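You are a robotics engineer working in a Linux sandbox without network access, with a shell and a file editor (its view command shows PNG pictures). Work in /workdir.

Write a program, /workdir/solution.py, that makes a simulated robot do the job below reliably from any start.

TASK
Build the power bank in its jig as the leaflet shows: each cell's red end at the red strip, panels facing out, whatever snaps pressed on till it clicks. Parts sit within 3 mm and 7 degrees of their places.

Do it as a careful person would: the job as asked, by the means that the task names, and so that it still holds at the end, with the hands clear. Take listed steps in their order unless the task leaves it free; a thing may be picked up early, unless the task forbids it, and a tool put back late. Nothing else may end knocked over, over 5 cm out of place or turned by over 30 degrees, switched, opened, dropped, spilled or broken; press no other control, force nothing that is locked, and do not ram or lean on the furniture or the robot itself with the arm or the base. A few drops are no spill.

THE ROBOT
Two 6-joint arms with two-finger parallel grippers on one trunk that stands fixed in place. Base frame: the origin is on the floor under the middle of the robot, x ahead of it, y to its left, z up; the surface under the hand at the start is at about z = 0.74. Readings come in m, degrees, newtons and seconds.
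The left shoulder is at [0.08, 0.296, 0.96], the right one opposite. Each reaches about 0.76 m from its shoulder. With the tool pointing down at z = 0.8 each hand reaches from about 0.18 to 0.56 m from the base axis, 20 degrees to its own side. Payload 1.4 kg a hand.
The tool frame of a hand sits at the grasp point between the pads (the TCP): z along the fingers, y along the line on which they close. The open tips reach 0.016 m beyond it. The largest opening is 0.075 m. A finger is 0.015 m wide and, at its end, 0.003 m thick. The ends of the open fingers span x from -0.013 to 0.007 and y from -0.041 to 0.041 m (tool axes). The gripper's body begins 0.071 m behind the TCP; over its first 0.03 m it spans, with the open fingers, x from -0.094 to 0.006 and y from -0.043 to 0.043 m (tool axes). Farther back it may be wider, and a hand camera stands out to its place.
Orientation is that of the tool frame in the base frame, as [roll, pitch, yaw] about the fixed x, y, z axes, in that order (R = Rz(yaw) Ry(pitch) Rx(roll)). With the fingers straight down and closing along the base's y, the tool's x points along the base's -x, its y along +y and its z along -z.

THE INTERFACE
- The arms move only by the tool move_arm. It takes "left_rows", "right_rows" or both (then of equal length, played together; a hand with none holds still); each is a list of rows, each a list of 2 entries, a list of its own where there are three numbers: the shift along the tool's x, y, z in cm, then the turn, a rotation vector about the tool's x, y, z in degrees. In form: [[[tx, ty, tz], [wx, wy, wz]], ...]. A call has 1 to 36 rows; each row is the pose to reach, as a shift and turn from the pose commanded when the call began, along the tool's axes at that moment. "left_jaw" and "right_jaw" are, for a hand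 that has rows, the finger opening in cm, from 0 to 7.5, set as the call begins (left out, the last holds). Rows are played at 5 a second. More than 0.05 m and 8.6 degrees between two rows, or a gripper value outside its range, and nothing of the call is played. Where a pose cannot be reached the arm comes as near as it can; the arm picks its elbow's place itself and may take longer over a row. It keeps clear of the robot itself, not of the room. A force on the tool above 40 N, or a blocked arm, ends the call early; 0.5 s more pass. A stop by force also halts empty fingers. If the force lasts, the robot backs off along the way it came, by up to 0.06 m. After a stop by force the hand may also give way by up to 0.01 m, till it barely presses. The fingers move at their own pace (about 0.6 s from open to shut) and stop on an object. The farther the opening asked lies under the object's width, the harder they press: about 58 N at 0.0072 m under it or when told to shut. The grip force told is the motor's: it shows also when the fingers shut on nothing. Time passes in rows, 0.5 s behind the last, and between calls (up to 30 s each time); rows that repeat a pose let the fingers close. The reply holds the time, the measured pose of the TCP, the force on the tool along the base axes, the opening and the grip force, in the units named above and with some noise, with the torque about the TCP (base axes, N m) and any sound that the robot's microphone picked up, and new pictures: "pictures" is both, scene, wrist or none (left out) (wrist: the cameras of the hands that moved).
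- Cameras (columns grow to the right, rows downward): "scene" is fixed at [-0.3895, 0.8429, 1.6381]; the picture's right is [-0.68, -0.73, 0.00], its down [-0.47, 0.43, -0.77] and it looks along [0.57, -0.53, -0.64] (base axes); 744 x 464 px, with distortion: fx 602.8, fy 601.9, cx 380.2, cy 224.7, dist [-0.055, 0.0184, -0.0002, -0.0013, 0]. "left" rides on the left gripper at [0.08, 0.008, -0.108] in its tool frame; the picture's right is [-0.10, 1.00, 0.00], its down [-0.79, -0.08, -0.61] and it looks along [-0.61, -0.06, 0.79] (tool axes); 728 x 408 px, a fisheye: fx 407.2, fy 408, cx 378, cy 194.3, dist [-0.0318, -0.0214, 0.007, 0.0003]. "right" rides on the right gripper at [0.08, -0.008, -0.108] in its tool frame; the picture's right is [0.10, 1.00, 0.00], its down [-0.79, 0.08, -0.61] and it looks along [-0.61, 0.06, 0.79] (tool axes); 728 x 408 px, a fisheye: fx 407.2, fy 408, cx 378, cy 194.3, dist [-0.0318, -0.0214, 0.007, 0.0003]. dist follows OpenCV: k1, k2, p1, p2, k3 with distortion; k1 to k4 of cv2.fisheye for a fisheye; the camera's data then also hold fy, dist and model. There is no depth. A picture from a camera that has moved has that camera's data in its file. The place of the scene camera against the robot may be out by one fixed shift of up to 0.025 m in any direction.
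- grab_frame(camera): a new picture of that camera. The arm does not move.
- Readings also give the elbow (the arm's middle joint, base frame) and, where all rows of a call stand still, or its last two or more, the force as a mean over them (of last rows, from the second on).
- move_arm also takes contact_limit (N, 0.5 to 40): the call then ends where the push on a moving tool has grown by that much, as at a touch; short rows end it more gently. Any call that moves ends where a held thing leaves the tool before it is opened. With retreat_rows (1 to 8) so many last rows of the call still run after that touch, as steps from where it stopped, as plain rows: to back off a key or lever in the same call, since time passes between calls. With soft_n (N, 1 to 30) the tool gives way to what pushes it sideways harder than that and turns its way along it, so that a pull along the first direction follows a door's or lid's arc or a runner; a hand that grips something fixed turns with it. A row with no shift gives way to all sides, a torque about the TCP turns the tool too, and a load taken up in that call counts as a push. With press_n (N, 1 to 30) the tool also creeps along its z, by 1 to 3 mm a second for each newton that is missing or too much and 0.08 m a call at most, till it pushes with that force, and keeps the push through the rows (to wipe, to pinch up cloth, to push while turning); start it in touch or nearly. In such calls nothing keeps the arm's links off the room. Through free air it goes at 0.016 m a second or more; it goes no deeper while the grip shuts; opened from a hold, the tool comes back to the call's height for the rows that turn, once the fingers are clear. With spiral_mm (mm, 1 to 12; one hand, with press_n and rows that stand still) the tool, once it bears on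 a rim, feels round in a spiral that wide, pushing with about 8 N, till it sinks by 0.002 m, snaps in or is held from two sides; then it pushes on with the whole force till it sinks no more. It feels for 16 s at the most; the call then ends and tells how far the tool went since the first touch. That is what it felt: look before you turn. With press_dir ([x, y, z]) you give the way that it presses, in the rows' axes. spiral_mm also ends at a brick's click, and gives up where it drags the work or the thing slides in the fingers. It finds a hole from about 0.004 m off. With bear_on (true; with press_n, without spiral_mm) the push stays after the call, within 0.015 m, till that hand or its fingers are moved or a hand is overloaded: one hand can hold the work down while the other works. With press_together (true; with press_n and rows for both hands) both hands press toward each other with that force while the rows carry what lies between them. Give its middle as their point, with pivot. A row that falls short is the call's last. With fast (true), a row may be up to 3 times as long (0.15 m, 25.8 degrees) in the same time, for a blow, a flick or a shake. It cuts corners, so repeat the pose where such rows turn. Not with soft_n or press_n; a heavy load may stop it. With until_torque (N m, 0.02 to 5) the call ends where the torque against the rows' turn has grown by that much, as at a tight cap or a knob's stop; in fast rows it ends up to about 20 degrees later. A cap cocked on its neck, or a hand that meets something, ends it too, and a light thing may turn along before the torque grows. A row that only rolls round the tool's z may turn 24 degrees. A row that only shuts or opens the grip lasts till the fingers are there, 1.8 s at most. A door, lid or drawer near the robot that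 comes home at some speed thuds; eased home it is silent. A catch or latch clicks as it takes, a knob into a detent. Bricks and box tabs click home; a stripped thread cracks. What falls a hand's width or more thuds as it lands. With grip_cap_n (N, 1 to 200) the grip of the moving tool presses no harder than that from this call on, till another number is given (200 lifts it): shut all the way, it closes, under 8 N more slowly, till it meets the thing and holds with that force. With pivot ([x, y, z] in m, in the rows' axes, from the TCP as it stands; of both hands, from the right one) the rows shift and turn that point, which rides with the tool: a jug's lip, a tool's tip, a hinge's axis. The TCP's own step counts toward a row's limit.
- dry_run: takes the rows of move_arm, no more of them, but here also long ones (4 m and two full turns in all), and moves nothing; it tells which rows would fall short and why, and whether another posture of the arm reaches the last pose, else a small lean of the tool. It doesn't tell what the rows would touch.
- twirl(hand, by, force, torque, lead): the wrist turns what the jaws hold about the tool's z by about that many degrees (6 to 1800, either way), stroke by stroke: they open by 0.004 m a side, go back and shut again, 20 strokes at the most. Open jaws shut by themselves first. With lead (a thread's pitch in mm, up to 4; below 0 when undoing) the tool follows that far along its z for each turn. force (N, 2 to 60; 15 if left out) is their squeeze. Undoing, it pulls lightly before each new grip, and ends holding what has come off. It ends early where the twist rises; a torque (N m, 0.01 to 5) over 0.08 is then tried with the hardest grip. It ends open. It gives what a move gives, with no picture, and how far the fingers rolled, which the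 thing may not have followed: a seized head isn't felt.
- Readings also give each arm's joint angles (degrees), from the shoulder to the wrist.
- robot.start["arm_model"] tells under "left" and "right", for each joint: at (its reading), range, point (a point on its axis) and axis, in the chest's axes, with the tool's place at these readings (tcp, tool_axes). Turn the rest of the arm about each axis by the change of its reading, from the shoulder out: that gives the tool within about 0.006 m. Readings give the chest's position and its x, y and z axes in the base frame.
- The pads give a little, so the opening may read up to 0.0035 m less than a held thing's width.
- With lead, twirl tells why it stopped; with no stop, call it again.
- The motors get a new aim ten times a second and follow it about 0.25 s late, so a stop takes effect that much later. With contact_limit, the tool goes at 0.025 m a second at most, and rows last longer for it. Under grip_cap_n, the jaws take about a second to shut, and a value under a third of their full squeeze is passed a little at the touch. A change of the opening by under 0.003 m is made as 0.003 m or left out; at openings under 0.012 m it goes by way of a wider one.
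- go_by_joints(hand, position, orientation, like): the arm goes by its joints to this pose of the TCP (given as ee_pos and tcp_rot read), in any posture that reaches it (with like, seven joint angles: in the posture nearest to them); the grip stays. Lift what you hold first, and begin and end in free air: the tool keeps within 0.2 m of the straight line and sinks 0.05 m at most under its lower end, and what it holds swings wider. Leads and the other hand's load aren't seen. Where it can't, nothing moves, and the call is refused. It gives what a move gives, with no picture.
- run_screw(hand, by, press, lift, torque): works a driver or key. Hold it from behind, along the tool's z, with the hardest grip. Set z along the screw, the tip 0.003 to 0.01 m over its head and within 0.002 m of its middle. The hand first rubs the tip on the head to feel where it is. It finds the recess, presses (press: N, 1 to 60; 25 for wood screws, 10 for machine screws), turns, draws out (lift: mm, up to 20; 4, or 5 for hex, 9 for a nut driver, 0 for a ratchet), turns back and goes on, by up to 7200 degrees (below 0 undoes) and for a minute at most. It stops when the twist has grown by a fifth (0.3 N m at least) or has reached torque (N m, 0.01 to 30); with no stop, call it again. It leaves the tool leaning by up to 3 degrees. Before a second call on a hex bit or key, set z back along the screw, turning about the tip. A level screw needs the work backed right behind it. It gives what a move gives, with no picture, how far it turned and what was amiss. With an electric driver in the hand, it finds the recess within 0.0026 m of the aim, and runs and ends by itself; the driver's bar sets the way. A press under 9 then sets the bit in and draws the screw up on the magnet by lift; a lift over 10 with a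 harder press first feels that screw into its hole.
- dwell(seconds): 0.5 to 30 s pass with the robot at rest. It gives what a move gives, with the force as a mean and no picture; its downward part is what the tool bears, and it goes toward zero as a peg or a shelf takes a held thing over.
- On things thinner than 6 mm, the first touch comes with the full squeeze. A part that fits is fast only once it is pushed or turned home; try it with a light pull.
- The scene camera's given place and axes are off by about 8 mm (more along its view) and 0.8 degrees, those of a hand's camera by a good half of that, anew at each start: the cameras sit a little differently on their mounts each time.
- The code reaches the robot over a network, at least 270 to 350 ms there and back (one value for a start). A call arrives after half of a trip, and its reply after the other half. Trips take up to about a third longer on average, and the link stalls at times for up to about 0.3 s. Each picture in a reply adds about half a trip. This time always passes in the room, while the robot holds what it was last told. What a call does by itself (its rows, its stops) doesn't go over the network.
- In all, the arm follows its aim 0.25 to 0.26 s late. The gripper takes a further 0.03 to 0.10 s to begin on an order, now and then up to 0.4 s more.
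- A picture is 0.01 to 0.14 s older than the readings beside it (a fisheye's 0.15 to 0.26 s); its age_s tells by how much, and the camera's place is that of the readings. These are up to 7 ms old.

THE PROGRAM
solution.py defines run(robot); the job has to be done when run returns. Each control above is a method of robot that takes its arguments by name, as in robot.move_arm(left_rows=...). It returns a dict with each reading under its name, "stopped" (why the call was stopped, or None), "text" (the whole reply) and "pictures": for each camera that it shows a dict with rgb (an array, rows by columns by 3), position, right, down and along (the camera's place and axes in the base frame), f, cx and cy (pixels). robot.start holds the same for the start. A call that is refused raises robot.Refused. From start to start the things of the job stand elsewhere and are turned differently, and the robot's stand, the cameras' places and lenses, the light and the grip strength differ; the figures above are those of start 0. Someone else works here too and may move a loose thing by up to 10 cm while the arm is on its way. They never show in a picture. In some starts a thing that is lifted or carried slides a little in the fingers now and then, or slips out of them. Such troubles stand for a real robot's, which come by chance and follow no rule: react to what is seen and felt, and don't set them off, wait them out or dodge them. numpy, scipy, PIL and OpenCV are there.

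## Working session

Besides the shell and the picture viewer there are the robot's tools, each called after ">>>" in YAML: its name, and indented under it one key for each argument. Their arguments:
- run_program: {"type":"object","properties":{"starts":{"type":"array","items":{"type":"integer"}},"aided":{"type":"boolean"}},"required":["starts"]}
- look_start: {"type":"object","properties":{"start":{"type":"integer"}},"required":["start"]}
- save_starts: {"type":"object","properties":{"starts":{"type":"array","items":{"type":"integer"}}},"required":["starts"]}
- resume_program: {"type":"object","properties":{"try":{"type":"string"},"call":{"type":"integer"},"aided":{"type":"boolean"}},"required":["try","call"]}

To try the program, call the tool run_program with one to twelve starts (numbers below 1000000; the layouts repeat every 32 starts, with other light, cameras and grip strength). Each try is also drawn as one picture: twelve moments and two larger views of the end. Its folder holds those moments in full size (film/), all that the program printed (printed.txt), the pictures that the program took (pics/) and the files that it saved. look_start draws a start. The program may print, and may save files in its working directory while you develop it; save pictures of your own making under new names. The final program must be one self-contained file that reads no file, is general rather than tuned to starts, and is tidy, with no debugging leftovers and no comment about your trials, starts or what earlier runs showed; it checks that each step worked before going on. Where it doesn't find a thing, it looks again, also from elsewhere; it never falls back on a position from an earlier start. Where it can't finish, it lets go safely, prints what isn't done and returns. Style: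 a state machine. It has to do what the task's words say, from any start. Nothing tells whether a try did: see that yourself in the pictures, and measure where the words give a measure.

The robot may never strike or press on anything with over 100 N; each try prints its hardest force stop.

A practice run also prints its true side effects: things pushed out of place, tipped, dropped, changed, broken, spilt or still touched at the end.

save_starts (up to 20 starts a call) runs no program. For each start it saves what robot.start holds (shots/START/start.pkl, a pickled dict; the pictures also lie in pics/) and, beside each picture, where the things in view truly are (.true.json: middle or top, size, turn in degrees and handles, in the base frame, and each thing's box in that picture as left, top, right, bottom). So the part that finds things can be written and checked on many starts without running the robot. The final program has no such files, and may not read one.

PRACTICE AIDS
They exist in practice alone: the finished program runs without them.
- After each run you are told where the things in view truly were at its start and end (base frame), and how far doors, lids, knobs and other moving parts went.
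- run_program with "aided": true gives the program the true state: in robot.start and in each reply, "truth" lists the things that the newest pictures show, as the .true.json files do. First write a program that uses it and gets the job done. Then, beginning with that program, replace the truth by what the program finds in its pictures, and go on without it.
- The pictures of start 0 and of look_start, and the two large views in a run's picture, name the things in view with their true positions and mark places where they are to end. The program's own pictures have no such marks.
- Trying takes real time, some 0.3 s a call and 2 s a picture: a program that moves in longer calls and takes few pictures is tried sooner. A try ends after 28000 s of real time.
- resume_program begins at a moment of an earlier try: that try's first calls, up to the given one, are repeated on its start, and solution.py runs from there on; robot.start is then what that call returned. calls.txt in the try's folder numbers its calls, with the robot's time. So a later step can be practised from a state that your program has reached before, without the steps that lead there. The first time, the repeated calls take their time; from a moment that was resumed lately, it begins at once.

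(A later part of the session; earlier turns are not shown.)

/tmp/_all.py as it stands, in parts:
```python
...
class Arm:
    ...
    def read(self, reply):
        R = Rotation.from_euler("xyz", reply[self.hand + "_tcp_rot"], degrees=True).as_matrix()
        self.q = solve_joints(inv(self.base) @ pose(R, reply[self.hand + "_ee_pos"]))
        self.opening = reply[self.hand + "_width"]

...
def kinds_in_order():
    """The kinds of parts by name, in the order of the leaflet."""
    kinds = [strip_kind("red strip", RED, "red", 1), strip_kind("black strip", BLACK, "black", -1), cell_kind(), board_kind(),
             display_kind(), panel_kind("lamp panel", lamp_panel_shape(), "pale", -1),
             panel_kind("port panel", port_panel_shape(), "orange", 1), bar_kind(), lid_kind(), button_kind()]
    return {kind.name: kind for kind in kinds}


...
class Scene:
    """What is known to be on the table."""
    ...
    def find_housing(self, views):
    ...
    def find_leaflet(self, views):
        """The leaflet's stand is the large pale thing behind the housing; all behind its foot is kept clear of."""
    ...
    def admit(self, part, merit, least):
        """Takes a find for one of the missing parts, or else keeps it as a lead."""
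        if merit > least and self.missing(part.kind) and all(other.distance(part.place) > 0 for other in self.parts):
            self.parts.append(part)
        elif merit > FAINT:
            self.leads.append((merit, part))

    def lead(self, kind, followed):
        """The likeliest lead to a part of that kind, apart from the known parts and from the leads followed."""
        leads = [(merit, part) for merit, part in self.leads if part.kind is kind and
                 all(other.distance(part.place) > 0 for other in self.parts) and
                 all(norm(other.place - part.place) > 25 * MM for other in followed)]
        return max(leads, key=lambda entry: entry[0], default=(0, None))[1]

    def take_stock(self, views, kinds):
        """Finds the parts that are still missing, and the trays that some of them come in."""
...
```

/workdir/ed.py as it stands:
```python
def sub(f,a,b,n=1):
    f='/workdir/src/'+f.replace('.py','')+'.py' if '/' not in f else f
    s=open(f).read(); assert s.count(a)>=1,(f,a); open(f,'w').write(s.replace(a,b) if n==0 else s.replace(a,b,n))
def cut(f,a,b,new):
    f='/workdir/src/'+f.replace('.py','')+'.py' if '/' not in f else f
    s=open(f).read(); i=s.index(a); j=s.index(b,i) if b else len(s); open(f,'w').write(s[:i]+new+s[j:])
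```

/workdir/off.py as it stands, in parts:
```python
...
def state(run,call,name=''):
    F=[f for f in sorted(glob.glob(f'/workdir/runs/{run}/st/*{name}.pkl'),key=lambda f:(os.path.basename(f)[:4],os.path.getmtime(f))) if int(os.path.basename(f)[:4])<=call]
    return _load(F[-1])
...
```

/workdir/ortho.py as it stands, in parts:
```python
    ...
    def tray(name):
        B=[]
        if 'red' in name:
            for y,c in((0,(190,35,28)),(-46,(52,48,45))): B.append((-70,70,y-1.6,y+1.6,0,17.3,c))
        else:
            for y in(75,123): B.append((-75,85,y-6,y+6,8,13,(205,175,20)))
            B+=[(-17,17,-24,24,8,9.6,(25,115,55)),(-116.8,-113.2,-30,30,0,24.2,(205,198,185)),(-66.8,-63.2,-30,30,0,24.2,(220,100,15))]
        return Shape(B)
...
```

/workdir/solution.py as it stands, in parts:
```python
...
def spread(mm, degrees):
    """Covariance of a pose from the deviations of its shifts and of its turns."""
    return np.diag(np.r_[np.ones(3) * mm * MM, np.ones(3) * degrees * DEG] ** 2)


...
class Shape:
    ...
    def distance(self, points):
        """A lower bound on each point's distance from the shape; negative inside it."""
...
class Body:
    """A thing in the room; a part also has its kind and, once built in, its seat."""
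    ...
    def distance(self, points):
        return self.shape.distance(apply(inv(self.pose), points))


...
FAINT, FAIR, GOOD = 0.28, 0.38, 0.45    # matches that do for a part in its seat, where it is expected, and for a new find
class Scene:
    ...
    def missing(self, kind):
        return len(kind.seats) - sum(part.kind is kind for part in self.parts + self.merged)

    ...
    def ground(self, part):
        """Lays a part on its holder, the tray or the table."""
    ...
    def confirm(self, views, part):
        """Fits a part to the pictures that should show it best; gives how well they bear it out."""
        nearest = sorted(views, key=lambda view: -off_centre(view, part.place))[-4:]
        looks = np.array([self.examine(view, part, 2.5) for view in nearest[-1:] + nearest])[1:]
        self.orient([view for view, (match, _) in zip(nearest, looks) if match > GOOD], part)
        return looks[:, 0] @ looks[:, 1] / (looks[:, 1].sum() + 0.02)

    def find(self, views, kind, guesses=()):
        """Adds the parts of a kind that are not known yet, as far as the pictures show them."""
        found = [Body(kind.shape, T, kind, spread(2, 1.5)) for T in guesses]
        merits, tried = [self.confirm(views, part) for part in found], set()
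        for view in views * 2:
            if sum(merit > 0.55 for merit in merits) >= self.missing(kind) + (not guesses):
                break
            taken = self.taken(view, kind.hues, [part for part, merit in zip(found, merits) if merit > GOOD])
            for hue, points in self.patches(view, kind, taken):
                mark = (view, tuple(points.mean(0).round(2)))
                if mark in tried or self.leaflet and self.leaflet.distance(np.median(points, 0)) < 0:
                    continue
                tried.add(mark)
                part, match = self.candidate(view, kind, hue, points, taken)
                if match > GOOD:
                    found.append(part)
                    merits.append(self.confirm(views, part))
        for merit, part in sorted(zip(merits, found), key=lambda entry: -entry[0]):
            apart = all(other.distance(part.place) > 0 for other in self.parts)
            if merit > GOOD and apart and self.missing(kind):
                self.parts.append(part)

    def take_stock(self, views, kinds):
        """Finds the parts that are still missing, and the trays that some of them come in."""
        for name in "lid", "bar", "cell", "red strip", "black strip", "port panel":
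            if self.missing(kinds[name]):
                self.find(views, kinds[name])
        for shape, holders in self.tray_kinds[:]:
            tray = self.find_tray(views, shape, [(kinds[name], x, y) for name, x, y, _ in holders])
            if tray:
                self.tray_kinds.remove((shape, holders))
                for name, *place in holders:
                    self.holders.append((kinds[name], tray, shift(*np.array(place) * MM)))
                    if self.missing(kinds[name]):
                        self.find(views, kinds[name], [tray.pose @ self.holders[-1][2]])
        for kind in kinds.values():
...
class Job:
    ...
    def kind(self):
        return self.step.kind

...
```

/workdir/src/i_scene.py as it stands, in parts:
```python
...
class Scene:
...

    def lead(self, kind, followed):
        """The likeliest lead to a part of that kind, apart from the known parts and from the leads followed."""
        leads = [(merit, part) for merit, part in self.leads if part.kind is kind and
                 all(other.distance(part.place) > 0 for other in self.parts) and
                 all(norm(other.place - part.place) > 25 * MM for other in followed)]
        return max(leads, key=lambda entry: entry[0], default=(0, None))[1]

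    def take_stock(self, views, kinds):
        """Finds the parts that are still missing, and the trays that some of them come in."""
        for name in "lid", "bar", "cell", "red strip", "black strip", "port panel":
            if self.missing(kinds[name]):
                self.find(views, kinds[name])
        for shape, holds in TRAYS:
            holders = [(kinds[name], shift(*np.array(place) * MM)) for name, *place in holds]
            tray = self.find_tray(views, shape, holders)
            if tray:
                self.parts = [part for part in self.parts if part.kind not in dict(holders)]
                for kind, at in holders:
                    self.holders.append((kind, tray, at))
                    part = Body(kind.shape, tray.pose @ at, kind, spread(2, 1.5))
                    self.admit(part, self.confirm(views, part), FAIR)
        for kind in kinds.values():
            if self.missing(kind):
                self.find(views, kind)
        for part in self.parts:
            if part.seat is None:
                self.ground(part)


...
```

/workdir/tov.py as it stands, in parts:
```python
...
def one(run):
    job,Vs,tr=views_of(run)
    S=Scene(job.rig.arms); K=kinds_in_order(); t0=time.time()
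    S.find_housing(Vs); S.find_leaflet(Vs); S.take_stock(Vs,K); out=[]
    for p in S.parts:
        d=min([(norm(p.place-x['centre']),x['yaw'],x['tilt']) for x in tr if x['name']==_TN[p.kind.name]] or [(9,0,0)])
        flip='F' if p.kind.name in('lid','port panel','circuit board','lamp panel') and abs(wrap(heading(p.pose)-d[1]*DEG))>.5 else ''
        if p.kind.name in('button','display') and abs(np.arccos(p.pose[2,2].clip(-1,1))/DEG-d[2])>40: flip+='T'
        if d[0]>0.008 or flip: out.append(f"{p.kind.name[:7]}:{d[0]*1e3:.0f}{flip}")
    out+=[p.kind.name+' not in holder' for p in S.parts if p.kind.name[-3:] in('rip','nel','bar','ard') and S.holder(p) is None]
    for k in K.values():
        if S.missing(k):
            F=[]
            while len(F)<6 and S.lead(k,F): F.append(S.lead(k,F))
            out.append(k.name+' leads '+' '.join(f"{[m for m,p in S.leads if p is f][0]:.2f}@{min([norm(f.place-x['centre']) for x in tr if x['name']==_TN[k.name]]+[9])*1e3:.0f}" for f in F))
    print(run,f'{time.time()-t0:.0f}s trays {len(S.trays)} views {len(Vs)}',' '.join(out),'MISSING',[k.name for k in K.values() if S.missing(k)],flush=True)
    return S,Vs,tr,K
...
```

View /workdir/v/a.png

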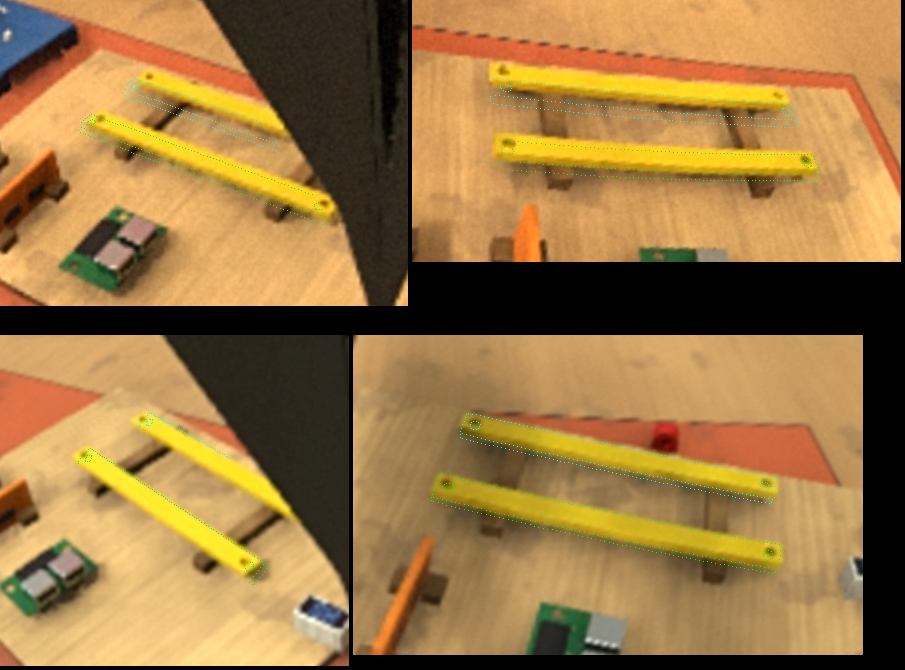

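```bash
cd /workdir && cat > e1.py <<'E'
from ed import *
cut('i_scene','        for merit, part in sorted(zip(merits, found)','    def lead(self','''        for merit, part in sorted(zip(merits, found), key=lambda entry: -entry[0]):
            if merit > least and self.missing(kind) and all(other.distance(part.place) > 0 for other in self.parts):
                self.parts.append(part)
            elif merit > FAINT:
                self.leads.append((merit, part))

    def find_held(self, views, kind, holder):
        """Adds the part in a holder at that pose, if the pictures show it there."""
        part = Body(kind.shape, holder, kind, spread(2, 1.5))
        merit = self.confirm(views, part)
        part.pose, part.cov = holder, spread(3, 1.5)
        if merit > FAIR:
            self.parts.append(part)
            self.ground(part)
        else:
            self.leads.append((GOOD, part))

''')
sub('i_scene','''                    part = Body(kind.shape, tray.pose @ at, kind, spread(2, 1.5))
                    self.admit(part, self.confirm(views, part), FAIR)
''','''                    self.find_held(views, kind, tray.pose @ at)
''')
E
python3 e1.py; python3 build.py stop=0; head -c 600 solution.py; tail -c 300 solution.py; cat build.py; du -sh runs; df -h /workdir | tail -1
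```

```text
from contextlib import suppress
from dataclasses import dataclass
from itertools import product

import cv2
import numpy as np
from scipy.linalg import block_diag
from scipy.spatial import ConvexHull
from scipy.spatial.transform import Rotation

MM = 0.001
DEG = np.pi / 180
TABLE_Z = 0.74
X, Y, Z = np.eye(3)


# ---------------------------------------------------------------- rigid motions

def rot(vector):
    return cv2.Rodrigues(np.asarray(vector, float))[0]


def rotvec(R):
    return Rotation.from_matrix(R).as_rotvec()


def pose(R=None, p=(0, 0, 0)):
    T = np.eye(4)
    if R is not Non            job=_load(_RESUME,rb); _Dev.n=int(_os.path.basename(_RESUME)[:4]); state=getattr(job,_os.path.basename(_RESUME)[5:-4])
        else:
            job=Job(rb); state=job.overview
        _Dev.job=job; _setup(job); job.run(state)
    finally:
        _pk.dump(_Dev.log,open('log.pkl','wb'))
import sys,glob
a=dict(x.split('=') for x in sys.argv[1:])
s=''.join(open(f).read() for f in sorted(glob.glob('/workdir/src/*.py')))
if 'final' not in a:
    r=a.get('resume'); r=r and glob.glob(f'/workdir/runs/{r}*.pkl')[0]
    s+=open('/workdir/tail.py').read().replace('#TRACE',f"_RESUME={r!r}; _STOP={a.get('stop',0)}\n"+open('/workdir/trace.py').read()+(open(a['extra']).read() if 'extra' in a else ''))
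    if r: print(r)
open('/workdir/solution.py','w').write(s); compile(s,'solution.py','exec')
24G	runs
/dev/vda        252G   25G   57G  31% /
```

```bash
cd /workdir && python3 build.py stop=-1 && grep -n "_STOP" solution.py | cut -c1-120
```

```text
2662:_RESUME=None; _STOP=-1
2702:    return j.finish if _STOP and j.steps.index(j.step)>=_STOP else r
```

>>> run_program:
  starts: [68,71,72,73,75,78,79,80,82,83,85,87]
  aided: true

```text
start 68: the program ran to its end; ended at 45 s after 24 calls; force stops 0; side effects: none; picture: runs/035_start68/film.png
truly, at the start (base frame, m): black contact strip middle [0.485, 0.351, 0.757], turned -88.0 degrees; red contact strip middle [0.53, 0.352, 0.757], turned -88.0 degrees; white lamp panel middle [0.415, -0.142, 0.76], turned -93.0 degrees; orange port panel middle [0.412, -0.192, 0.76], turned -93.0 degrees; green circuit board middle [0.409, -0.257, 0.761], turned -93.0 degrees; green cell middle [0.304, 0.435, 0.749], turned -67.0 degrees; green cell middle [0.417, 0.435, 0.757], turned 126.0 degrees; green cell middle [0.398, 0.379, 0.76], turned -101.0 degrees; green cell middle [0.383, 0.323, 0.758], turned 90.0 degrees; green cell middle [0.413, 0.276, 0.758], turned -88.0 degrees; green cell middle [0.428, 0.204, 0.756], turned -167.0 degrees; charge display middle [0.227, -0.312, 0.747], turned -138.0 degrees; yellow cell bar middle [0.484, -0.265, 0.758], turned -93.0 degrees; yellow cell bar middle [0.532, -0.267, 0.758], turned -93.0 degrees; power bank lid middle [0.58, 0.015, 0.762], turned -113.0 degrees; red lamp button middle [0.477, -0.435, 0.745], turned -154.0 degrees
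truly, at the end (base frame, m): black contact strip middle [0.485, 0.351, 0.757], turned -88.0 degrees; red contact strip middle [0.53, 0.352, 0.757], turned -88.0 degrees; white lamp panel middle [0.415, -0.142, 0.76], turned -93.0 degrees; orange port panel middle [0.412, -0.192, 0.76], turned -93.0 degrees; green circuit board middle [0.409, -0.257, 0.761], turned -93.0 degrees; green cell middle [0.304, 0.435, 0.749], turned -67.0 degrees; green cell middle [0.417, 0.435, 0.757], turned 126.0 degrees; green cell middle [0.398, 0.379, 0.76], turned -101.0 degrees; green cell middle [0.383, 0.323, 0.758], turned 90.0 degrees; green cell middle [0.413, 0.276, 0.758], turned -88.0 degrees; green cell middle [0.428, 0.204, 0.756], turned -167.0 degrees; charge display middle [0.227, -0.312, 0.747], turned -138.0 degrees; yellow cell bar middle [0.484, -0.265, 0.758], turned -93.0 degrees; yellow cell bar middle [0.532, -0.267, 0.758], turned -93.0 degrees; power bank lid middle [0.58, 0.015, 0.762], turned -113.0 degrees; red lamp button middle [0.477, -0.435, 0.745], turned -154.0 degrees
Not done: red strip, black strip, cell, cell, cell, cell, cell, cell, circuit board, display, lamp panel, port panel, bar, bar, lid, button

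start 71: the program ran to its end; ended at 41 s after 24 calls; force stops 0; side effects: none; picture: runs/035_start71/film.png
truly, at the start (base frame, m): black contact strip middle [0.636, 0.441, 0.757], turned -91.0 degrees; red contact strip middle [0.682, 0.44, 0.757], turned -91.0 degrees; white lamp panel middle [0.451, -0.077, 0.76], turned -85.0 degrees; orange port panel middle [0.456, -0.127, 0.76], turned -85.0 degrees; green circuit board middle [0.462, -0.191, 0.761], turned -85.0 degrees; green cell middle [0.341, 0.608, 0.749], turned -174.0 degrees; green cell middle [0.563, 0.514, 0.758], turned -91.0 degrees; green cell middle [0.512, 0.468, 0.755], turned -99.0 degrees; green cell middle [0.514, 0.409, 0.756], turned 100.0 degrees; green cell middle [0.561, 0.37, 0.758], turned -91.0 degrees; green cell middle [0.458, 0.309, 0.749], turned 42.0 degrees; charge display middle [0.319, 0.108, 0.747], turned 89.0 degrees; yellow cell bar middle [0.537, -0.189, 0.758], turned -85.0 degrees; yellow cell bar middle [0.585, -0.185, 0.758], turned -85.0 degrees; power bank lid middle [0.639, 0.106, 0.762], turned -93.0 degrees; red lamp button middle [0.769, -0.232, 0.745], turned 24.0 degrees
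truly, at the end (base frame, m): black contact strip middle [0.636, 0.441, 0.757], turned -91.0 degrees; red contact strip middle [0.682, 0.44, 0.757], turned -91.0 degrees; white lamp panel middle [0.451, -0.077, 0.76], turned -85.0 degrees; orange port panel middle [0.456, -0.127, 0.76], turned -85.0 degrees; green circuit board middle [0.462, -0.191, 0.761], turned -85.0 degrees; green cell middle [0.341, 0.608, 0.749], turned -174.0 degrees; green cell middle [0.563, 0.514, 0.758], turned -91.0 degrees; green cell middle [0.512, 0.468, 0.755], turned -99.0 degrees; green cell middle [0.514, 0.409, 0.756], turned 100.0 degrees; green cell middle [0.561, 0.37, 0.758], turned -91.0 degrees; green cell middle [0.458, 0.309, 0.749], turned 42.0 degrees; charge display middle [0.319, 0.108, 0.747], turned 89.0 degrees; yellow cell bar middle [0.537, -0.189, 0.758], turned -85.0 degrees; yellow cell bar middle [0.585, -0.185, 0.758], turned -85.0 degrees; power bank lid middle [0.639, 0.106, 0.762], turned -93.0 degrees; red lamp button middle [0.769, -0.232, 0.745], turned 24.0 degrees
Not done: red strip, black strip, cell, cell, cell, cell, cell, cell, circuit board, display, lamp panel, port panel, bar, bar, lid, button

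start 72: the program ran to its end; ended at 42 s after 24 calls; force stops 0; side effects: none; picture: runs/035_start72/film.png
truly, at the start (base frame, m): black contact strip middle [0.558, 0.403, 0.757], turned -101.0 degrees; red contact strip middle [0.603, 0.394, 0.757], turned -101.0 degrees; white lamp panel middle [0.492, -0.066, 0.76], turned -89.0 degrees; orange port panel middle [0.493, -0.116, 0.76], turned -89.0 degrees; green circuit board middle [0.494, -0.181, 0.761], turned -89.0 degrees; green cell middle [0.56, 0.575, 0.753], turned 14.0 degrees; green cell middle [0.334, 0.42, 0.749], turned 42.0 degrees; green cell middle [0.466, 0.454, 0.76], turned -128.0 degrees; green cell middle [0.481, 0.394, 0.758], turned -101.0 degrees; green cell middle [0.222, 0.274, 0.749], turned 53.0 degrees; green cell middle [0.35, 0.298, 0.749], turned -67.0 degrees; charge display middle [0.436, -0.428, 0.747], turned -42.0 degrees; yellow cell bar middle [0.569, -0.185, 0.758], turned -89.0 degrees; yellow cell bar middle [0.617, -0.184, 0.758], turned -89.0 degrees; power bank lid middle [0.593, 0.112, 0.762], turned -96.0 degrees; red lamp button middle [0.39, -0.114, 0.745], turned 158.0 degrees
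truly, at the end (base frame, m): black contact strip middle [0.558, 0.403, 0.757], turned -101.0 degrees; red contact strip middle [0.603, 0.394, 0.757], turned -101.0 degrees; white lamp panel middle [0.492, -0.066, 0.76], turned -89.0 degrees; orange port panel middle [0.493, -0.116, 0.76], turned -89.0 degrees; green circuit board middle [0.494, -0.181, 0.761], turned -89.0 degrees; green cell middle [0.56, 0.575, 0.753], turned 14.0 degrees; green cell middle [0.334, 0.42, 0.749], turned 42.0 degrees; green cell middle [0.466, 0.454, 0.76], turned -128.0 degrees; green cell middle [0.481, 0.394, 0.758], turned -101.0 degrees; green cell middle [0.222, 0.274, 0.749], turned 53.0 degrees; green cell middle [0.35, 0.298, 0.749], turned -67.0 degrees; charge display middle [0.436, -0.428, 0.747], turned -42.0 degrees; yellow cell bar middle [0.569, -0.185, 0.758], turned -89.0 degrees; yellow cell bar middle [0.617, -0.184, 0.758], turned -89.0 degrees; power bank lid middle [0.593, 0.112, 0.762], turned -96.0 degrees; red lamp button middle [0.39, -0.114, 0.745], turned 158.0 degrees
Not done: red strip, black strip, cell, cell, cell, cell, cell, cell, circuit board, display, lamp panel, port panel, bar, bar, lid, button

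start 73: the program ran to its end; ended at 41 s after 24 calls; force stops 0; side effects: none; picture: runs/035_start73/film.png
truly, at the start (base frame, m): black contact strip middle [0.668, 0.361, 0.757], turned -93.0 degrees; red contact strip middle [0.714, 0.359, 0.757], turned -93.0 degrees; white lamp panel middle [0.464, -0.121, 0.76], turned -96.0 degrees; orange port panel middle [0.46, -0.171, 0.76], turned -96.0 degrees; green circuit board middle [0.453, -0.235, 0.761], turned -96.0 degrees; green cell middle [0.393, 0.461, 0.749], turned -160.0 degrees; green cell middle [0.618, 0.425, 0.76], turned -29.0 degrees; green cell middle [0.294, 0.346, 0.749], turned -171.0 degrees; green cell middle [0.593, 0.341, 0.758], turned -93.0 degrees; green cell middle [0.522, 0.303, 0.753], turned 73.0 degrees; green cell middle [0.4, 0.222, 0.749], turned -96.0 degrees; charge display middle [0.396, -0.428, 0.747], turned 147.0 degrees; yellow cell bar middle [0.527, -0.248, 0.758], turned -96.0 degrees; yellow cell bar middle [0.575, -0.252, 0.758], turned -96.0 degrees; power bank lid middle [0.678, 0.078, 0.762], turned 105.0 degrees; red lamp button middle [0.658, -0.164, 0.745], turned 139.0 degrees
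truly, at the end (base frame, m): black contact strip middle [0.668, 0.361, 0.757], turned -93.0 degrees; red contact strip middle [0.714, 0.359, 0.757], turned -93.0 degrees; white lamp panel middle [0.464, -0.121, 0.76], turned -96.0 degrees; orange port panel middle [0.46, -0.171, 0.76], turned -96.0 degrees; green circuit board middle [0.453, -0.235, 0.761], turned -96.0 degrees; green cell middle [0.393, 0.461, 0.749], turned -160.0 degrees; green cell middle [0.618, 0.425, 0.76], turned -29.0 degrees; green cell middle [0.294, 0.346, 0.749], turned -171.0 degrees; green cell middle [0.593, 0.341, 0.758], turned -93.0 degrees; green cell middle [0.522, 0.303, 0.753], turned 73.0 degrees; green cell middle [0.4, 0.222, 0.749], turned -96.0 degrees; charge display middle [0.396, -0.428, 0.747], turned 147.0 degrees; yellow cell bar middle [0.527, -0.248, 0.758], turned -96.0 degrees; yellow cell bar middle [0.575, -0.252, 0.758], turned -96.0 degrees; power bank lid middle [0.678, 0.078, 0.762], turned 105.0 degrees; red lamp button middle [0.658, -0.164, 0.745], turned 139.0 degrees
Not done: red strip, black strip, cell, cell, cell, cell, cell, cell, circuit board, display, lamp panel, port panel, bar, bar, lid, button

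start 75: the program ran to its end; ended at 42 s after 25 calls; force stops 0; side effects: none; picture: runs/035_start75/film.png
truly, at the start (base frame, m): black contact strip middle [0.596, 0.415, 0.757], turned -71.0 degrees; red contact strip middle [0.64, 0.43, 0.757], turned -71.0 degrees; white lamp panel middle [0.459, -0.1, 0.76], turned -90.0 degrees; orange port panel middle [0.459, -0.15, 0.76], turned -90.0 degrees; green circuit board middle [0.459, -0.215, 0.761], turned -90.0 degrees; green cell middle [0.525, 0.545, 0.756], turned 33.0 degrees; green cell middle [0.503, 0.46, 0.758], turned -71.0 degrees; green cell middle [0.296, 0.38, 0.749], turned 29.0 degrees; green cell middle [0.534, 0.369, 0.758], turned -71.0 degrees; green cell middle [0.549, 0.324, 0.758], turned -71.0 degrees; green cell middle [0.352, 0.19, 0.749], turned 13.0 degrees; charge display middle [0.339, -0.144, 0.747], turned 72.0 degrees; yellow cell bar middle [0.534, -0.22, 0.758], turned -90.0 degrees; yellow cell bar middle [0.582, -0.22, 0.758], turned -90.0 degrees; power bank lid middle [0.641, 0.078, 0.762], turned -103.0 degrees; red lamp button middle [0.713, -0.293, 0.745], turned 173.0 degrees
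truly, at the end (base frame, m): black contact strip middle [0.596, 0.415, 0.757], turned -71.0 degrees; red contact strip middle [0.64, 0.43, 0.757], turned -71.0 degrees; white lamp panel middle [0.459, -0.1, 0.76], turned -90.0 degrees; orange port panel middle [0.459, -0.15, 0.76], turned -90.0 degrees; green circuit board middle [0.459, -0.215, 0.761], turned -90.0 degrees; green cell middle [0.525, 0.545, 0.756], turned 33.0 degrees; green cell middle [0.503, 0.46, 0.758], turned -71.0 degrees; green cell middle [0.296, 0.38, 0.749], turned 29.0 degrees; green cell middle [0.534, 0.369, 0.758], turned -71.0 degrees; green cell middle [0.549, 0.324, 0.758], turned -71.0 degrees; green cell middle [0.352, 0.19, 0.749], turned 13.0 degrees; charge display middle [0.339, -0.144, 0.747], turned 72.0 degrees; yellow cell bar middle [0.534, -0.22, 0.758], turned -90.0 degrees; yellow cell bar middle [0.582, -0.22, 0.758], turned -90.0 degrees; power bank lid middle [0.641, 0.078, 0.762], turned -103.0 degrees; red lamp button middle [0.713, -0.293, 0.745], turned 173.0 degrees
Not done: red strip, black strip, cell, cell, cell, cell, cell, cell, circuit board, display, lamp panel, port panel, bar, bar, lid, button

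start 78: the program ran to its end; ended at 44 s after 24 calls; force stops 0; side effects: none; picture: runs/035_start78/film.png
truly, at the start (base frame, m): black contact strip middle [0.531, 0.4, 0.757], turned -73.0 degrees; red contact strip middle [0.574, 0.414, 0.757], turned -73.0 degrees; white lamp panel middle [0.374, -0.196, 0.76], turned -85.0 degrees; orange port panel middle [0.379, -0.246, 0.76], turned -85.0 degrees; green circuit board middle [0.385, -0.31, 0.761], turned -85.0 degrees; green cell middle [0.47, 0.593, 0.749], turned -124.0 degrees; green cell middle [0.438, 0.447, 0.758], turned -73.0 degrees; green cell middle [0.412, 0.386, 0.757], turned 127.0 degrees; green cell middle [0.198, 0.209, 0.749], turned -148.0 degrees; green cell middle [0.482, 0.309, 0.758], turned -73.0 degrees; green cell middle [0.263, 0.118, 0.749], turned -80.0 degrees; charge display middle [0.58, -0.071, 0.747], turned -70.0 degrees; yellow cell bar middle [0.46, -0.308, 0.758], turned -85.0 degrees; yellow cell bar middle [0.508, -0.304, 0.758], turned -85.0 degrees; power bank lid middle [0.6, 0.092, 0.762], turned -109.0 degrees; red lamp button middle [0.331, -0.032, 0.745], turned -91.0 degrees
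truly, at the end (base frame, m): black contact strip middle [0.531, 0.4, 0.757], turned -73.0 degrees; red contact strip middle [0.574, 0.414, 0.757], turned -73.0 degrees; white lamp panel middle [0.374, -0.196, 0.76], turned -85.0 degrees; orange port panel middle [0.379, -0.246, 0.76], turned -85.0 degrees; green circuit board middle [0.385, -0.31, 0.761], turned -85.0 degrees; green cell middle [0.47, 0.593, 0.749], turned -124.0 degrees; green cell middle [0.438, 0.447, 0.758], turned -73.0 degrees; green cell middle [0.412, 0.386, 0.757], turned 127.0 degrees; green cell middle [0.198, 0.209, 0.749], turned -148.0 degrees; green cell middle [0.482, 0.309, 0.758], turned -73.0 degrees; green cell middle [0.263, 0.118, 0.749], turned -80.0 degrees; charge display middle [0.58, -0.071, 0.747], turned -70.0 degrees; yellow cell bar middle [0.46, -0.308, 0.758], turned -85.0 degrees; yellow cell bar middle [0.508, -0.304, 0.758], turned -85.0 degrees; power bank lid middle [0.6, 0.092, 0.762], turned -109.0 degrees; red lamp button middle [0.331, -0.032, 0.745], turned -91.0 degrees
Not done: red strip, black strip, cell, cell, cell, cell, cell, cell, circuit board, display, lamp panel, port panel, bar, bar, lid, button

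start 79: the program ran to its end; ended at 43 s after 24 calls; force stops 0; side effects: none; picture: runs/035_start79/film.png
truly, at the start (base frame, m): black contact strip middle [0.594, 0.387, 0.757], turned -95.0 degrees; red contact strip middle [0.64, 0.383, 0.757], turned -95.0 degrees; white lamp panel middle [0.471, -0.195, 0.76], turned -88.0 degrees; orange port panel middle [0.473, -0.245, 0.76], turned -88.0 degrees; green circuit board middle [0.475, -0.31, 0.761], turned -88.0 degrees; green cell middle [0.538, 0.551, 0.754], turned 13.0 degrees; green cell middle [0.454, 0.595, 0.749], turned 109.0 degrees; green cell middle [0.523, 0.418, 0.758], turned -95.0 degrees; green cell middle [0.289, 0.295, 0.749], turned -24.0 degrees; green cell middle [0.455, 0.315, 0.754], turned 65.0 degrees; green cell middle [0.44, 0.279, 0.753], turned -79.0 degrees; charge display middle [0.653, -0.073, 0.747], turned 32.0 degrees; yellow cell bar middle [0.55, -0.312, 0.758], turned -88.0 degrees; yellow cell bar middle [0.598, -0.311, 0.758], turned -88.0 degrees; power bank lid middle [0.635, 0.082, 0.762], turned -93.0 degrees; red lamp button middle [0.368, -0.008, 0.745], turned 106.0 degrees
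truly, at the end (base frame, m): black contact strip middle [0.594, 0.387, 0.757], turned -95.0 degrees; white lamp panel middle [0.471, -0.195, 0.76], turned -88.0 degrees; orange port panel middle [0.473, -0.245, 0.76], turned -88.0 degrees; green circuit board middle [0.475, -0.31, 0.761], turned -88.0 degrees; green cell middle [0.538, 0.551, 0.754], turned 13.0 degrees; green cell middle [0.454, 0.595, 0.749], turned 109.0 degrees; green cell middle [0.523, 0.418, 0.758], turned -95.0 degrees; green cell middle [0.289, 0.295, 0.749], turned -24.0 degrees; green cell middle [0.455, 0.315, 0.754], turned 65.0 degrees; green cell middle [0.44, 0.279, 0.753], turned -79.0 degrees; charge display middle [0.653, -0.073, 0.747], turned 32.0 degrees; yellow cell bar middle [0.55, -0.312, 0.758], turned -88.0 degrees; yellow cell bar middle [0.598, -0.311, 0.758], turned -88.0 degrees; power bank lid middle [0.635, 0.082, 0.762], turned -93.0 degrees; red lamp button middle [0.368, -0.008, 0.745], turned 106.0 degrees; kit board middle [0.529, -0.313, 0.748], turned -88.0 degrees
Not done: red strip, black strip, cell, cell, cell, cell, cell, cell, circuit board, display, lamp panel, port panel, bar, bar, lid, button

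start 80: the program ran to its end; ended at 41 s after 24 calls; force stops 0; side effects: none; picture: runs/035_start80/film.png
truly, at the start (base frame, m): black contact strip middle [0.534, 0.298, 0.757], turned -88.0 degrees; red contact strip middle [0.58, 0.299, 0.757], turned -88.0 degrees; white lamp panel middle [0.394, -0.198, 0.76], turned -78.0 degrees; orange port panel middle [0.405, -0.247, 0.76], turned -78.0 degrees; green circuit board middle [0.418, -0.31, 0.761], turned -78.0 degrees; green cell middle [0.226, 0.366, 0.749], turned 65.0 degrees; green cell middle [0.458, 0.368, 0.758], turned -88.0 degrees; green cell middle [0.519, 0.302, 0.757], turned -6.0 degrees; green cell middle [0.402, 0.271, 0.754], turned -90.0 degrees; green cell middle [0.486, 0.198, 0.757], turned -107.0 degrees; green cell middle [0.314, 0.162, 0.749], turned -92.0 degrees; charge display middle [0.422, -0.473, 0.747], turned -49.0 degrees; yellow cell bar middle [0.493, -0.3, 0.758], turned -78.0 degrees; yellow cell bar middle [0.54, -0.289, 0.758], turned -78.0 degrees; power bank lid middle [0.578, -0.01, 0.762], turned -82.0 degrees; red lamp button middle [0.228, -0.404, 0.745], turned 31.0 degrees
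truly, at the end (base frame, m): black contact strip middle [0.534, 0.298, 0.757], turned -88.0 degrees; red contact strip middle [0.58, 0.299, 0.757], turned -88.0 degrees; white lamp panel middle [0.394, -0.198, 0.76], turned -78.0 degrees; orange port panel middle [0.405, -0.247, 0.76], turned -78.0 degrees; green circuit board middle [0.418, -0.31, 0.761], turned -78.0 degrees; green cell middle [0.226, 0.366, 0.749], turned 65.0 degrees; green cell middle [0.458, 0.368, 0.758], turned -88.0 degrees; green cell middle [0.519, 0.302, 0.757], turned -6.0 degrees; green cell middle [0.402, 0.271, 0.754], turned -90.0 degrees; green cell middle [0.486, 0.198, 0.757], turned -107.0 degrees; green cell middle [0.314, 0.162, 0.749], turned -92.0 degrees; charge display middle [0.422, -0.473, 0.747], turned -49.0 degrees; yellow cell bar middle [0.493, -0.3, 0.758], turned -78.0 degrees; yellow cell bar middle [0.54, -0.289, 0.758], turned -78.0 degrees; power bank lid middle [0.578, -0.01, 0.762], turned -82.0 degrees; red lamp button middle [0.228, -0.404, 0.745], turned 31.0 degrees
Not done: red strip, black strip, cell, cell, cell, cell, cell, cell, circuit board, display, lamp panel, port panel, bar, bar, lid, button

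start 82: the program ran to its end; ended at 43 s after 24 calls; force stops 0; side effects: none; picture: runs/035_start82/film.png
truly, at the start (base frame, m): black contact strip middle [0.495, 0.296, 0.757], turned -89.0 degrees; red contact strip middle [0.541, 0.297, 0.757], turned -89.0 degrees; white lamp panel middle [0.409, -0.201, 0.76], turned -93.0 degrees; orange port panel middle [0.406, -0.251, 0.76], turned -93.0 degrees; green circuit board middle [0.403, -0.316, 0.761], turned -93.0 degrees; green cell middle [0.34, 0.537, 0.749], turned -152.0 degrees; green cell middle [0.205, 0.276, 0.749], turned -83.0 degrees; green cell middle [0.384, 0.293, 0.757], turned -90.0 degrees; green cell middle [0.39, 0.269, 0.758], turned 91.0 degrees; green cell middle [0.215, 0.134, 0.749], turned -133.0 degrees; green cell middle [0.383, 0.17, 0.757], turned 100.0 degrees; charge display middle [0.593, -0.309, 0.747], turned 149.0 degrees; yellow cell bar middle [0.477, -0.325, 0.758], turned -93.0 degrees; yellow cell bar middle [0.525, -0.327, 0.758], turned -93.0 degrees; power bank lid middle [0.538, 0.01, 0.762], turned -90.0 degrees; red lamp button middle [0.323, -0.359, 0.745], turned -1.0 degrees
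truly, at the end (base frame, m): black contact strip middle [0.495, 0.296, 0.757], turned -89.0 degrees; red contact strip middle [0.541, 0.297, 0.757], turned -89.0 degrees; white lamp panel middle [0.409, -0.201, 0.76], turned -93.0 degrees; orange port panel middle [0.406, -0.251, 0.76], turned -93.0 degrees; green circuit board middle [0.403, -0.316, 0.761], turned -93.0 degrees; green cell middle [0.34, 0.537, 0.749], turned -152.0 degrees; green cell middle [0.205, 0.276, 0.749], turned -83.0 degrees; green cell middle [0.384, 0.293, 0.757], turned -90.0 degrees; green cell middle [0.39, 0.269, 0.758], turned 91.0 degrees; green cell middle [0.215, 0.134, 0.749], turned -133.0 degrees; green cell middle [0.383, 0.17, 0.757], turned 100.0 degrees; charge display middle [0.593, -0.309, 0.747], turned 149.0 degrees; yellow cell bar middle [0.477, -0.325, 0.758], turned -93.0 degrees; yellow cell bar middle [0.525, -0.327, 0.758], turned -93.0 degrees; power bank lid middle [0.538, 0.01, 0.762], turned -90.0 degrees; red lamp button middle [0.323, -0.359, 0.745], turned -1.0 degrees
Not done: red strip, black strip, cell, cell, cell, cell, cell, cell, circuit board, display, lamp panel, port panel, bar, bar, lid, button

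start 83: the program ran to its end; ended at 41 s after 24 calls; force stops 0; side effects: none; picture: runs/035_start83/film.png
truly, at the start (base frame, m): black contact strip middle [0.566, 0.273, 0.757], turned -97.0 degrees; red contact strip middle [0.612, 0.267, 0.757], turned -97.0 degrees; white lamp panel middle [0.445, -0.207, 0.76], turned -79.0 degrees; orange port panel middle [0.454, -0.256, 0.76], turned -79.0 degrees; green circuit board middle [0.466, -0.32, 0.761], turned -79.0 degrees; green cell middle [0.22, 0.401, 0.749], turned 73.0 degrees; green cell middle [0.502, 0.354, 0.758], turned -97.0 degrees; green cell middle [0.481, 0.306, 0.76], turned 60.0 degrees; green cell middle [0.49, 0.259, 0.758], turned -97.0 degrees; green cell middle [0.484, 0.211, 0.758], turned -97.0 degrees; green cell middle [0.289, 0.15, 0.749], turned 162.0 degrees; charge display middle [0.323, -0.332, 0.747], turned -84.0 degrees; yellow cell bar middle [0.541, -0.311, 0.758], turned -79.0 degrees; yellow cell bar middle [0.588, -0.302, 0.758], turned -79.0 degrees; power bank lid middle [0.595, -0.008, 0.762], turned -110.0 degrees; red lamp button middle [0.275, -0.118, 0.745], turned -80.0 degrees
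truly, at the end (base frame, m): black contact strip middle [0.566, 0.273, 0.757], turned -97.0 degrees; red contact strip middle [0.612, 0.267, 0.757], turned -97.0 degrees; white lamp panel middle [0.445, -0.207, 0.76], turned -79.0 degrees; orange port panel middle [0.454, -0.256, 0.76], turned -79.0 degrees; green circuit board middle [0.466, -0.32, 0.761], turned -79.0 degrees; green cell middle [0.22, 0.401, 0.749], turned 73.0 degrees; green cell middle [0.502, 0.354, 0.758], turned -97.0 degrees; green cell middle [0.481, 0.306, 0.76], turned 60.0 degrees; green cell middle [0.49, 0.259, 0.758], turned -97.0 degrees; green cell middle [0.484, 0.211, 0.758], turned -97.0 degrees; green cell middle [0.289, 0.15, 0.749], turned 162.0 degrees; charge display middle [0.323, -0.332, 0.747], turned -84.0 degrees; yellow cell bar middle [0.541, -0.311, 0.758], turned -79.0 degrees; yellow cell bar middle [0.588, -0.302, 0.758], turned -79.0 degrees; power bank lid middle [0.595, -0.008, 0.762], turned -110.0 degrees; red lamp button middle [0.275, -0.118, 0.745], turned -80.0 degrees
Not done: red strip, black strip, cell, cell, cell, cell, cell, cell, circuit board, display, lamp panel, port panel, bar, bar, lid, button

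start 85: the program ran to its end; ended at 43 s after 24 calls; force stops 0; side effects: none; picture: runs/035_start85/film.png
truly, at the start (base frame, m): black contact strip middle [0.591, 0.406, 0.757], turned -91.0 degrees; red contact strip middle [0.637, 0.405, 0.757], turned -91.0 degrees; white lamp panel middle [0.459, -0.148, 0.76], turned -95.0 degrees; orange port panel middle [0.455, -0.197, 0.76], turned -95.0 degrees; green circuit board middle [0.449, -0.262, 0.761], turned -95.0 degrees; green cell middle [0.429, 0.483, 0.749], turned 56.0 degrees; green cell middle [0.279, 0.456, 0.749], turned 12.0 degrees; green cell middle [0.528, 0.439, 0.76], turned 103.0 degrees; green cell middle [0.417, 0.232, 0.749], turned 138.0 degrees; green cell middle [0.459, 0.292, 0.754], turned 85.0 degrees; green cell middle [0.5, 0.251, 0.749], turned 86.0 degrees; charge display middle [0.571, -0.092, 0.747], turned 61.0 degrees; yellow cell bar middle [0.524, -0.274, 0.758], turned -95.0 degrees; yellow cell bar middle [0.572, -0.278, 0.758], turned -95.0 degrees; power bank lid middle [0.739, 0.043, 0.762], turned -92.0 degrees; red lamp button middle [0.352, 0.125, 0.745], turned 81.0 degrees
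truly, at the end (base frame, m): black contact strip middle [0.591, 0.406, 0.757], turned -91.0 degrees; red contact strip middle [0.637, 0.405, 0.757], turned -91.0 degrees; white lamp panel middle [0.459, -0.148, 0.76], turned -95.0 degrees; orange port panel middle [0.455, -0.197, 0.76], turned -95.0 degrees; green circuit board middle [0.449, -0.262, 0.761], turned -95.0 degrees; green cell middle [0.429, 0.483, 0.749], turned 56.0 degrees; green cell middle [0.279, 0.456, 0.749], turned 12.0 degrees; green cell middle [0.528, 0.439, 0.76], turned 103.0 degrees; green cell middle [0.417, 0.232, 0.749], turned 138.0 degrees; green cell middle [0.459, 0.292, 0.754], turned 85.0 degrees; green cell middle [0.5, 0.251, 0.749], turned 86.0 degrees; charge display middle [0.571, -0.092, 0.747], turned 61.0 degrees; yellow cell bar middle [0.524, -0.274, 0.758], turned -95.0 degrees; yellow cell bar middle [0.572, -0.278, 0.758], turned -95.0 degrees; power bank lid middle [0.739, 0.043, 0.762], turned -92.0 degrees; red lamp button middle [0.352, 0.125, 0.745], turned 81.0 degrees
Not done: red strip, black strip, cell, cell, cell, cell, cell, cell, circuit board, display, lamp panel, port panel, bar, bar, lid, button

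start 87: the program ran to its end; ended at 41 s after 24 calls; force stops 0; side effects: none; picture: runs/035_start87/film.png
truly, at the start (base frame, m): black contact strip middle [0.577, 0.313, 0.757], turned -97.0 degrees; red contact strip middle [0.623, 0.307, 0.757], turned -97.0 degrees; white lamp panel middle [0.428, -0.191, 0.76], turned -89.0 degrees; orange port panel middle [0.429, -0.241, 0.76], turned -89.0 degrees; green circuit board middle [0.43, -0.306, 0.761], turned -89.0 degrees; green cell middle [0.555, 0.438, 0.758], turned 92.0 degrees; green cell middle [0.513, 0.393, 0.758], turned -97.0 degrees; green cell middle [0.336, 0.236, 0.749], turned -6.0 degrees; green cell middle [0.52, 0.317, 0.757], turned 72.0 degrees; green cell middle [0.372, 0.328, 0.749], turned 146.0 degrees; green cell middle [0.465, 0.162, 0.749], turned 95.0 degrees; charge display middle [0.357, -0.403, 0.747], turned -19.0 degrees; yellow cell bar middle [0.505, -0.31, 0.758], turned -89.0 degrees; yellow cell bar middle [0.553, -0.309, 0.758], turned -89.0 degrees; power bank lid middle [0.637, 0.003, 0.762], turned -112.0 degrees; red lamp button middle [0.668, -0.213, 0.745], turned -35.0 degrees
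truly, at the end (base frame, m): black contact strip middle [0.577, 0.313, 0.757], turned -97.0 degrees; red contact strip middle [0.623, 0.307, 0.757], turned -97.0 degrees; white lamp panel middle [0.428, -0.191, 0.76], turned -89.0 degrees; orange port panel middle [0.429, -0.241, 0.76], turned -89.0 degrees; green circuit board middle [0.43, -0.306, 0.761], turned -89.0 degrees; green cell middle [0.555, 0.438, 0.758], turned 92.0 degrees; green cell middle [0.513, 0.393, 0.758], turned -97.0 degrees; green cell middle [0.336, 0.236, 0.749], turned -6.0 degrees; green cell middle [0.52, 0.317, 0.757], turned 72.0 degrees; green cell middle [0.372, 0.328, 0.749], turned 146.0 degrees; green cell middle [0.465, 0.162, 0.749], turned 95.0 degrees; charge display middle [0.357, -0.403, 0.747], turned -19.0 degrees; yellow cell bar middle [0.505, -0.31, 0.758], turned -89.0 degrees; yellow cell bar middle [0.553, -0.309, 0.758], turned -89.0 degrees; power bank lid middle [0.637, 0.003, 0.762], turned -112.0 degrees; red lamp button middle [0.668, -0.213, 0.745], turned -35.0 degrees
Not done: red strip, black strip, cell, cell, cell, cell, cell, cell, circuit board, display, lamp panel, port panel, bar, bar, lid, button
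```

```bash
cd /workdir && cat > e1.py <<'E'
from ed import *
sub('/workdir/tov.py',"""    S=Scene(job.rig.arms); K=kinds_in_order(); t0=time.time()
    S.find_housing(Vs); S.find_leaflet(Vs); S.take_stock(Vs,K); out=[]
""","""    t0=time.time(); out=[]
    if os.environ.get('SAVED'):
        job=state(run,int(open(f'runs/{run}/trace.txt').read().split('] overview')[0].split('[')[-1]),'choose'); S=job.scene; K=job.kinds
    else:
        S=Scene(job.rig.arms); K=kinds_in_order()
        S.find_housing(Vs); S.find_leaflet(Vs); S.take_stock(Vs,K)
""")
E
python3 e1.py; SAVED=1 python3 tov.py '035_*'; grep -h '!!\|HALT' runs/035_*/trace.txt | cut -c1-200
```

```text
035_start68 0s trays 2 views 10  MISSING []
035_start71 0s trays 2 views 10 display:4T MISSING []
035_start72 0s trays 2 views 10  MISSING []
035_start73 0s trays 2 views 10  MISSING []
035_start75 0s trays 2 views 10  MISSING []
035_start78 0s trays 2 views 10 display leads 0.45@9 MISSING ['display']
035_start80 0s trays 2 views 10  MISSING []
035_start79 0s trays 2 views 10 display:1T MISSING []
035_start82 0s trays 2 views 10 display leads 0.43@5 MISSING ['display']
035_start83 0s trays 2 views 10  MISSING []
035_start85 0s trays 2 views 10 display leads 0.44@2 0.32@459 MISSING ['display']
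035_start87 0s trays 2 views 10 button:8T MISSING []
```

```bash
cd /workdir && python3 build.py && cp -r src src_036
```

```text
(no output)
```

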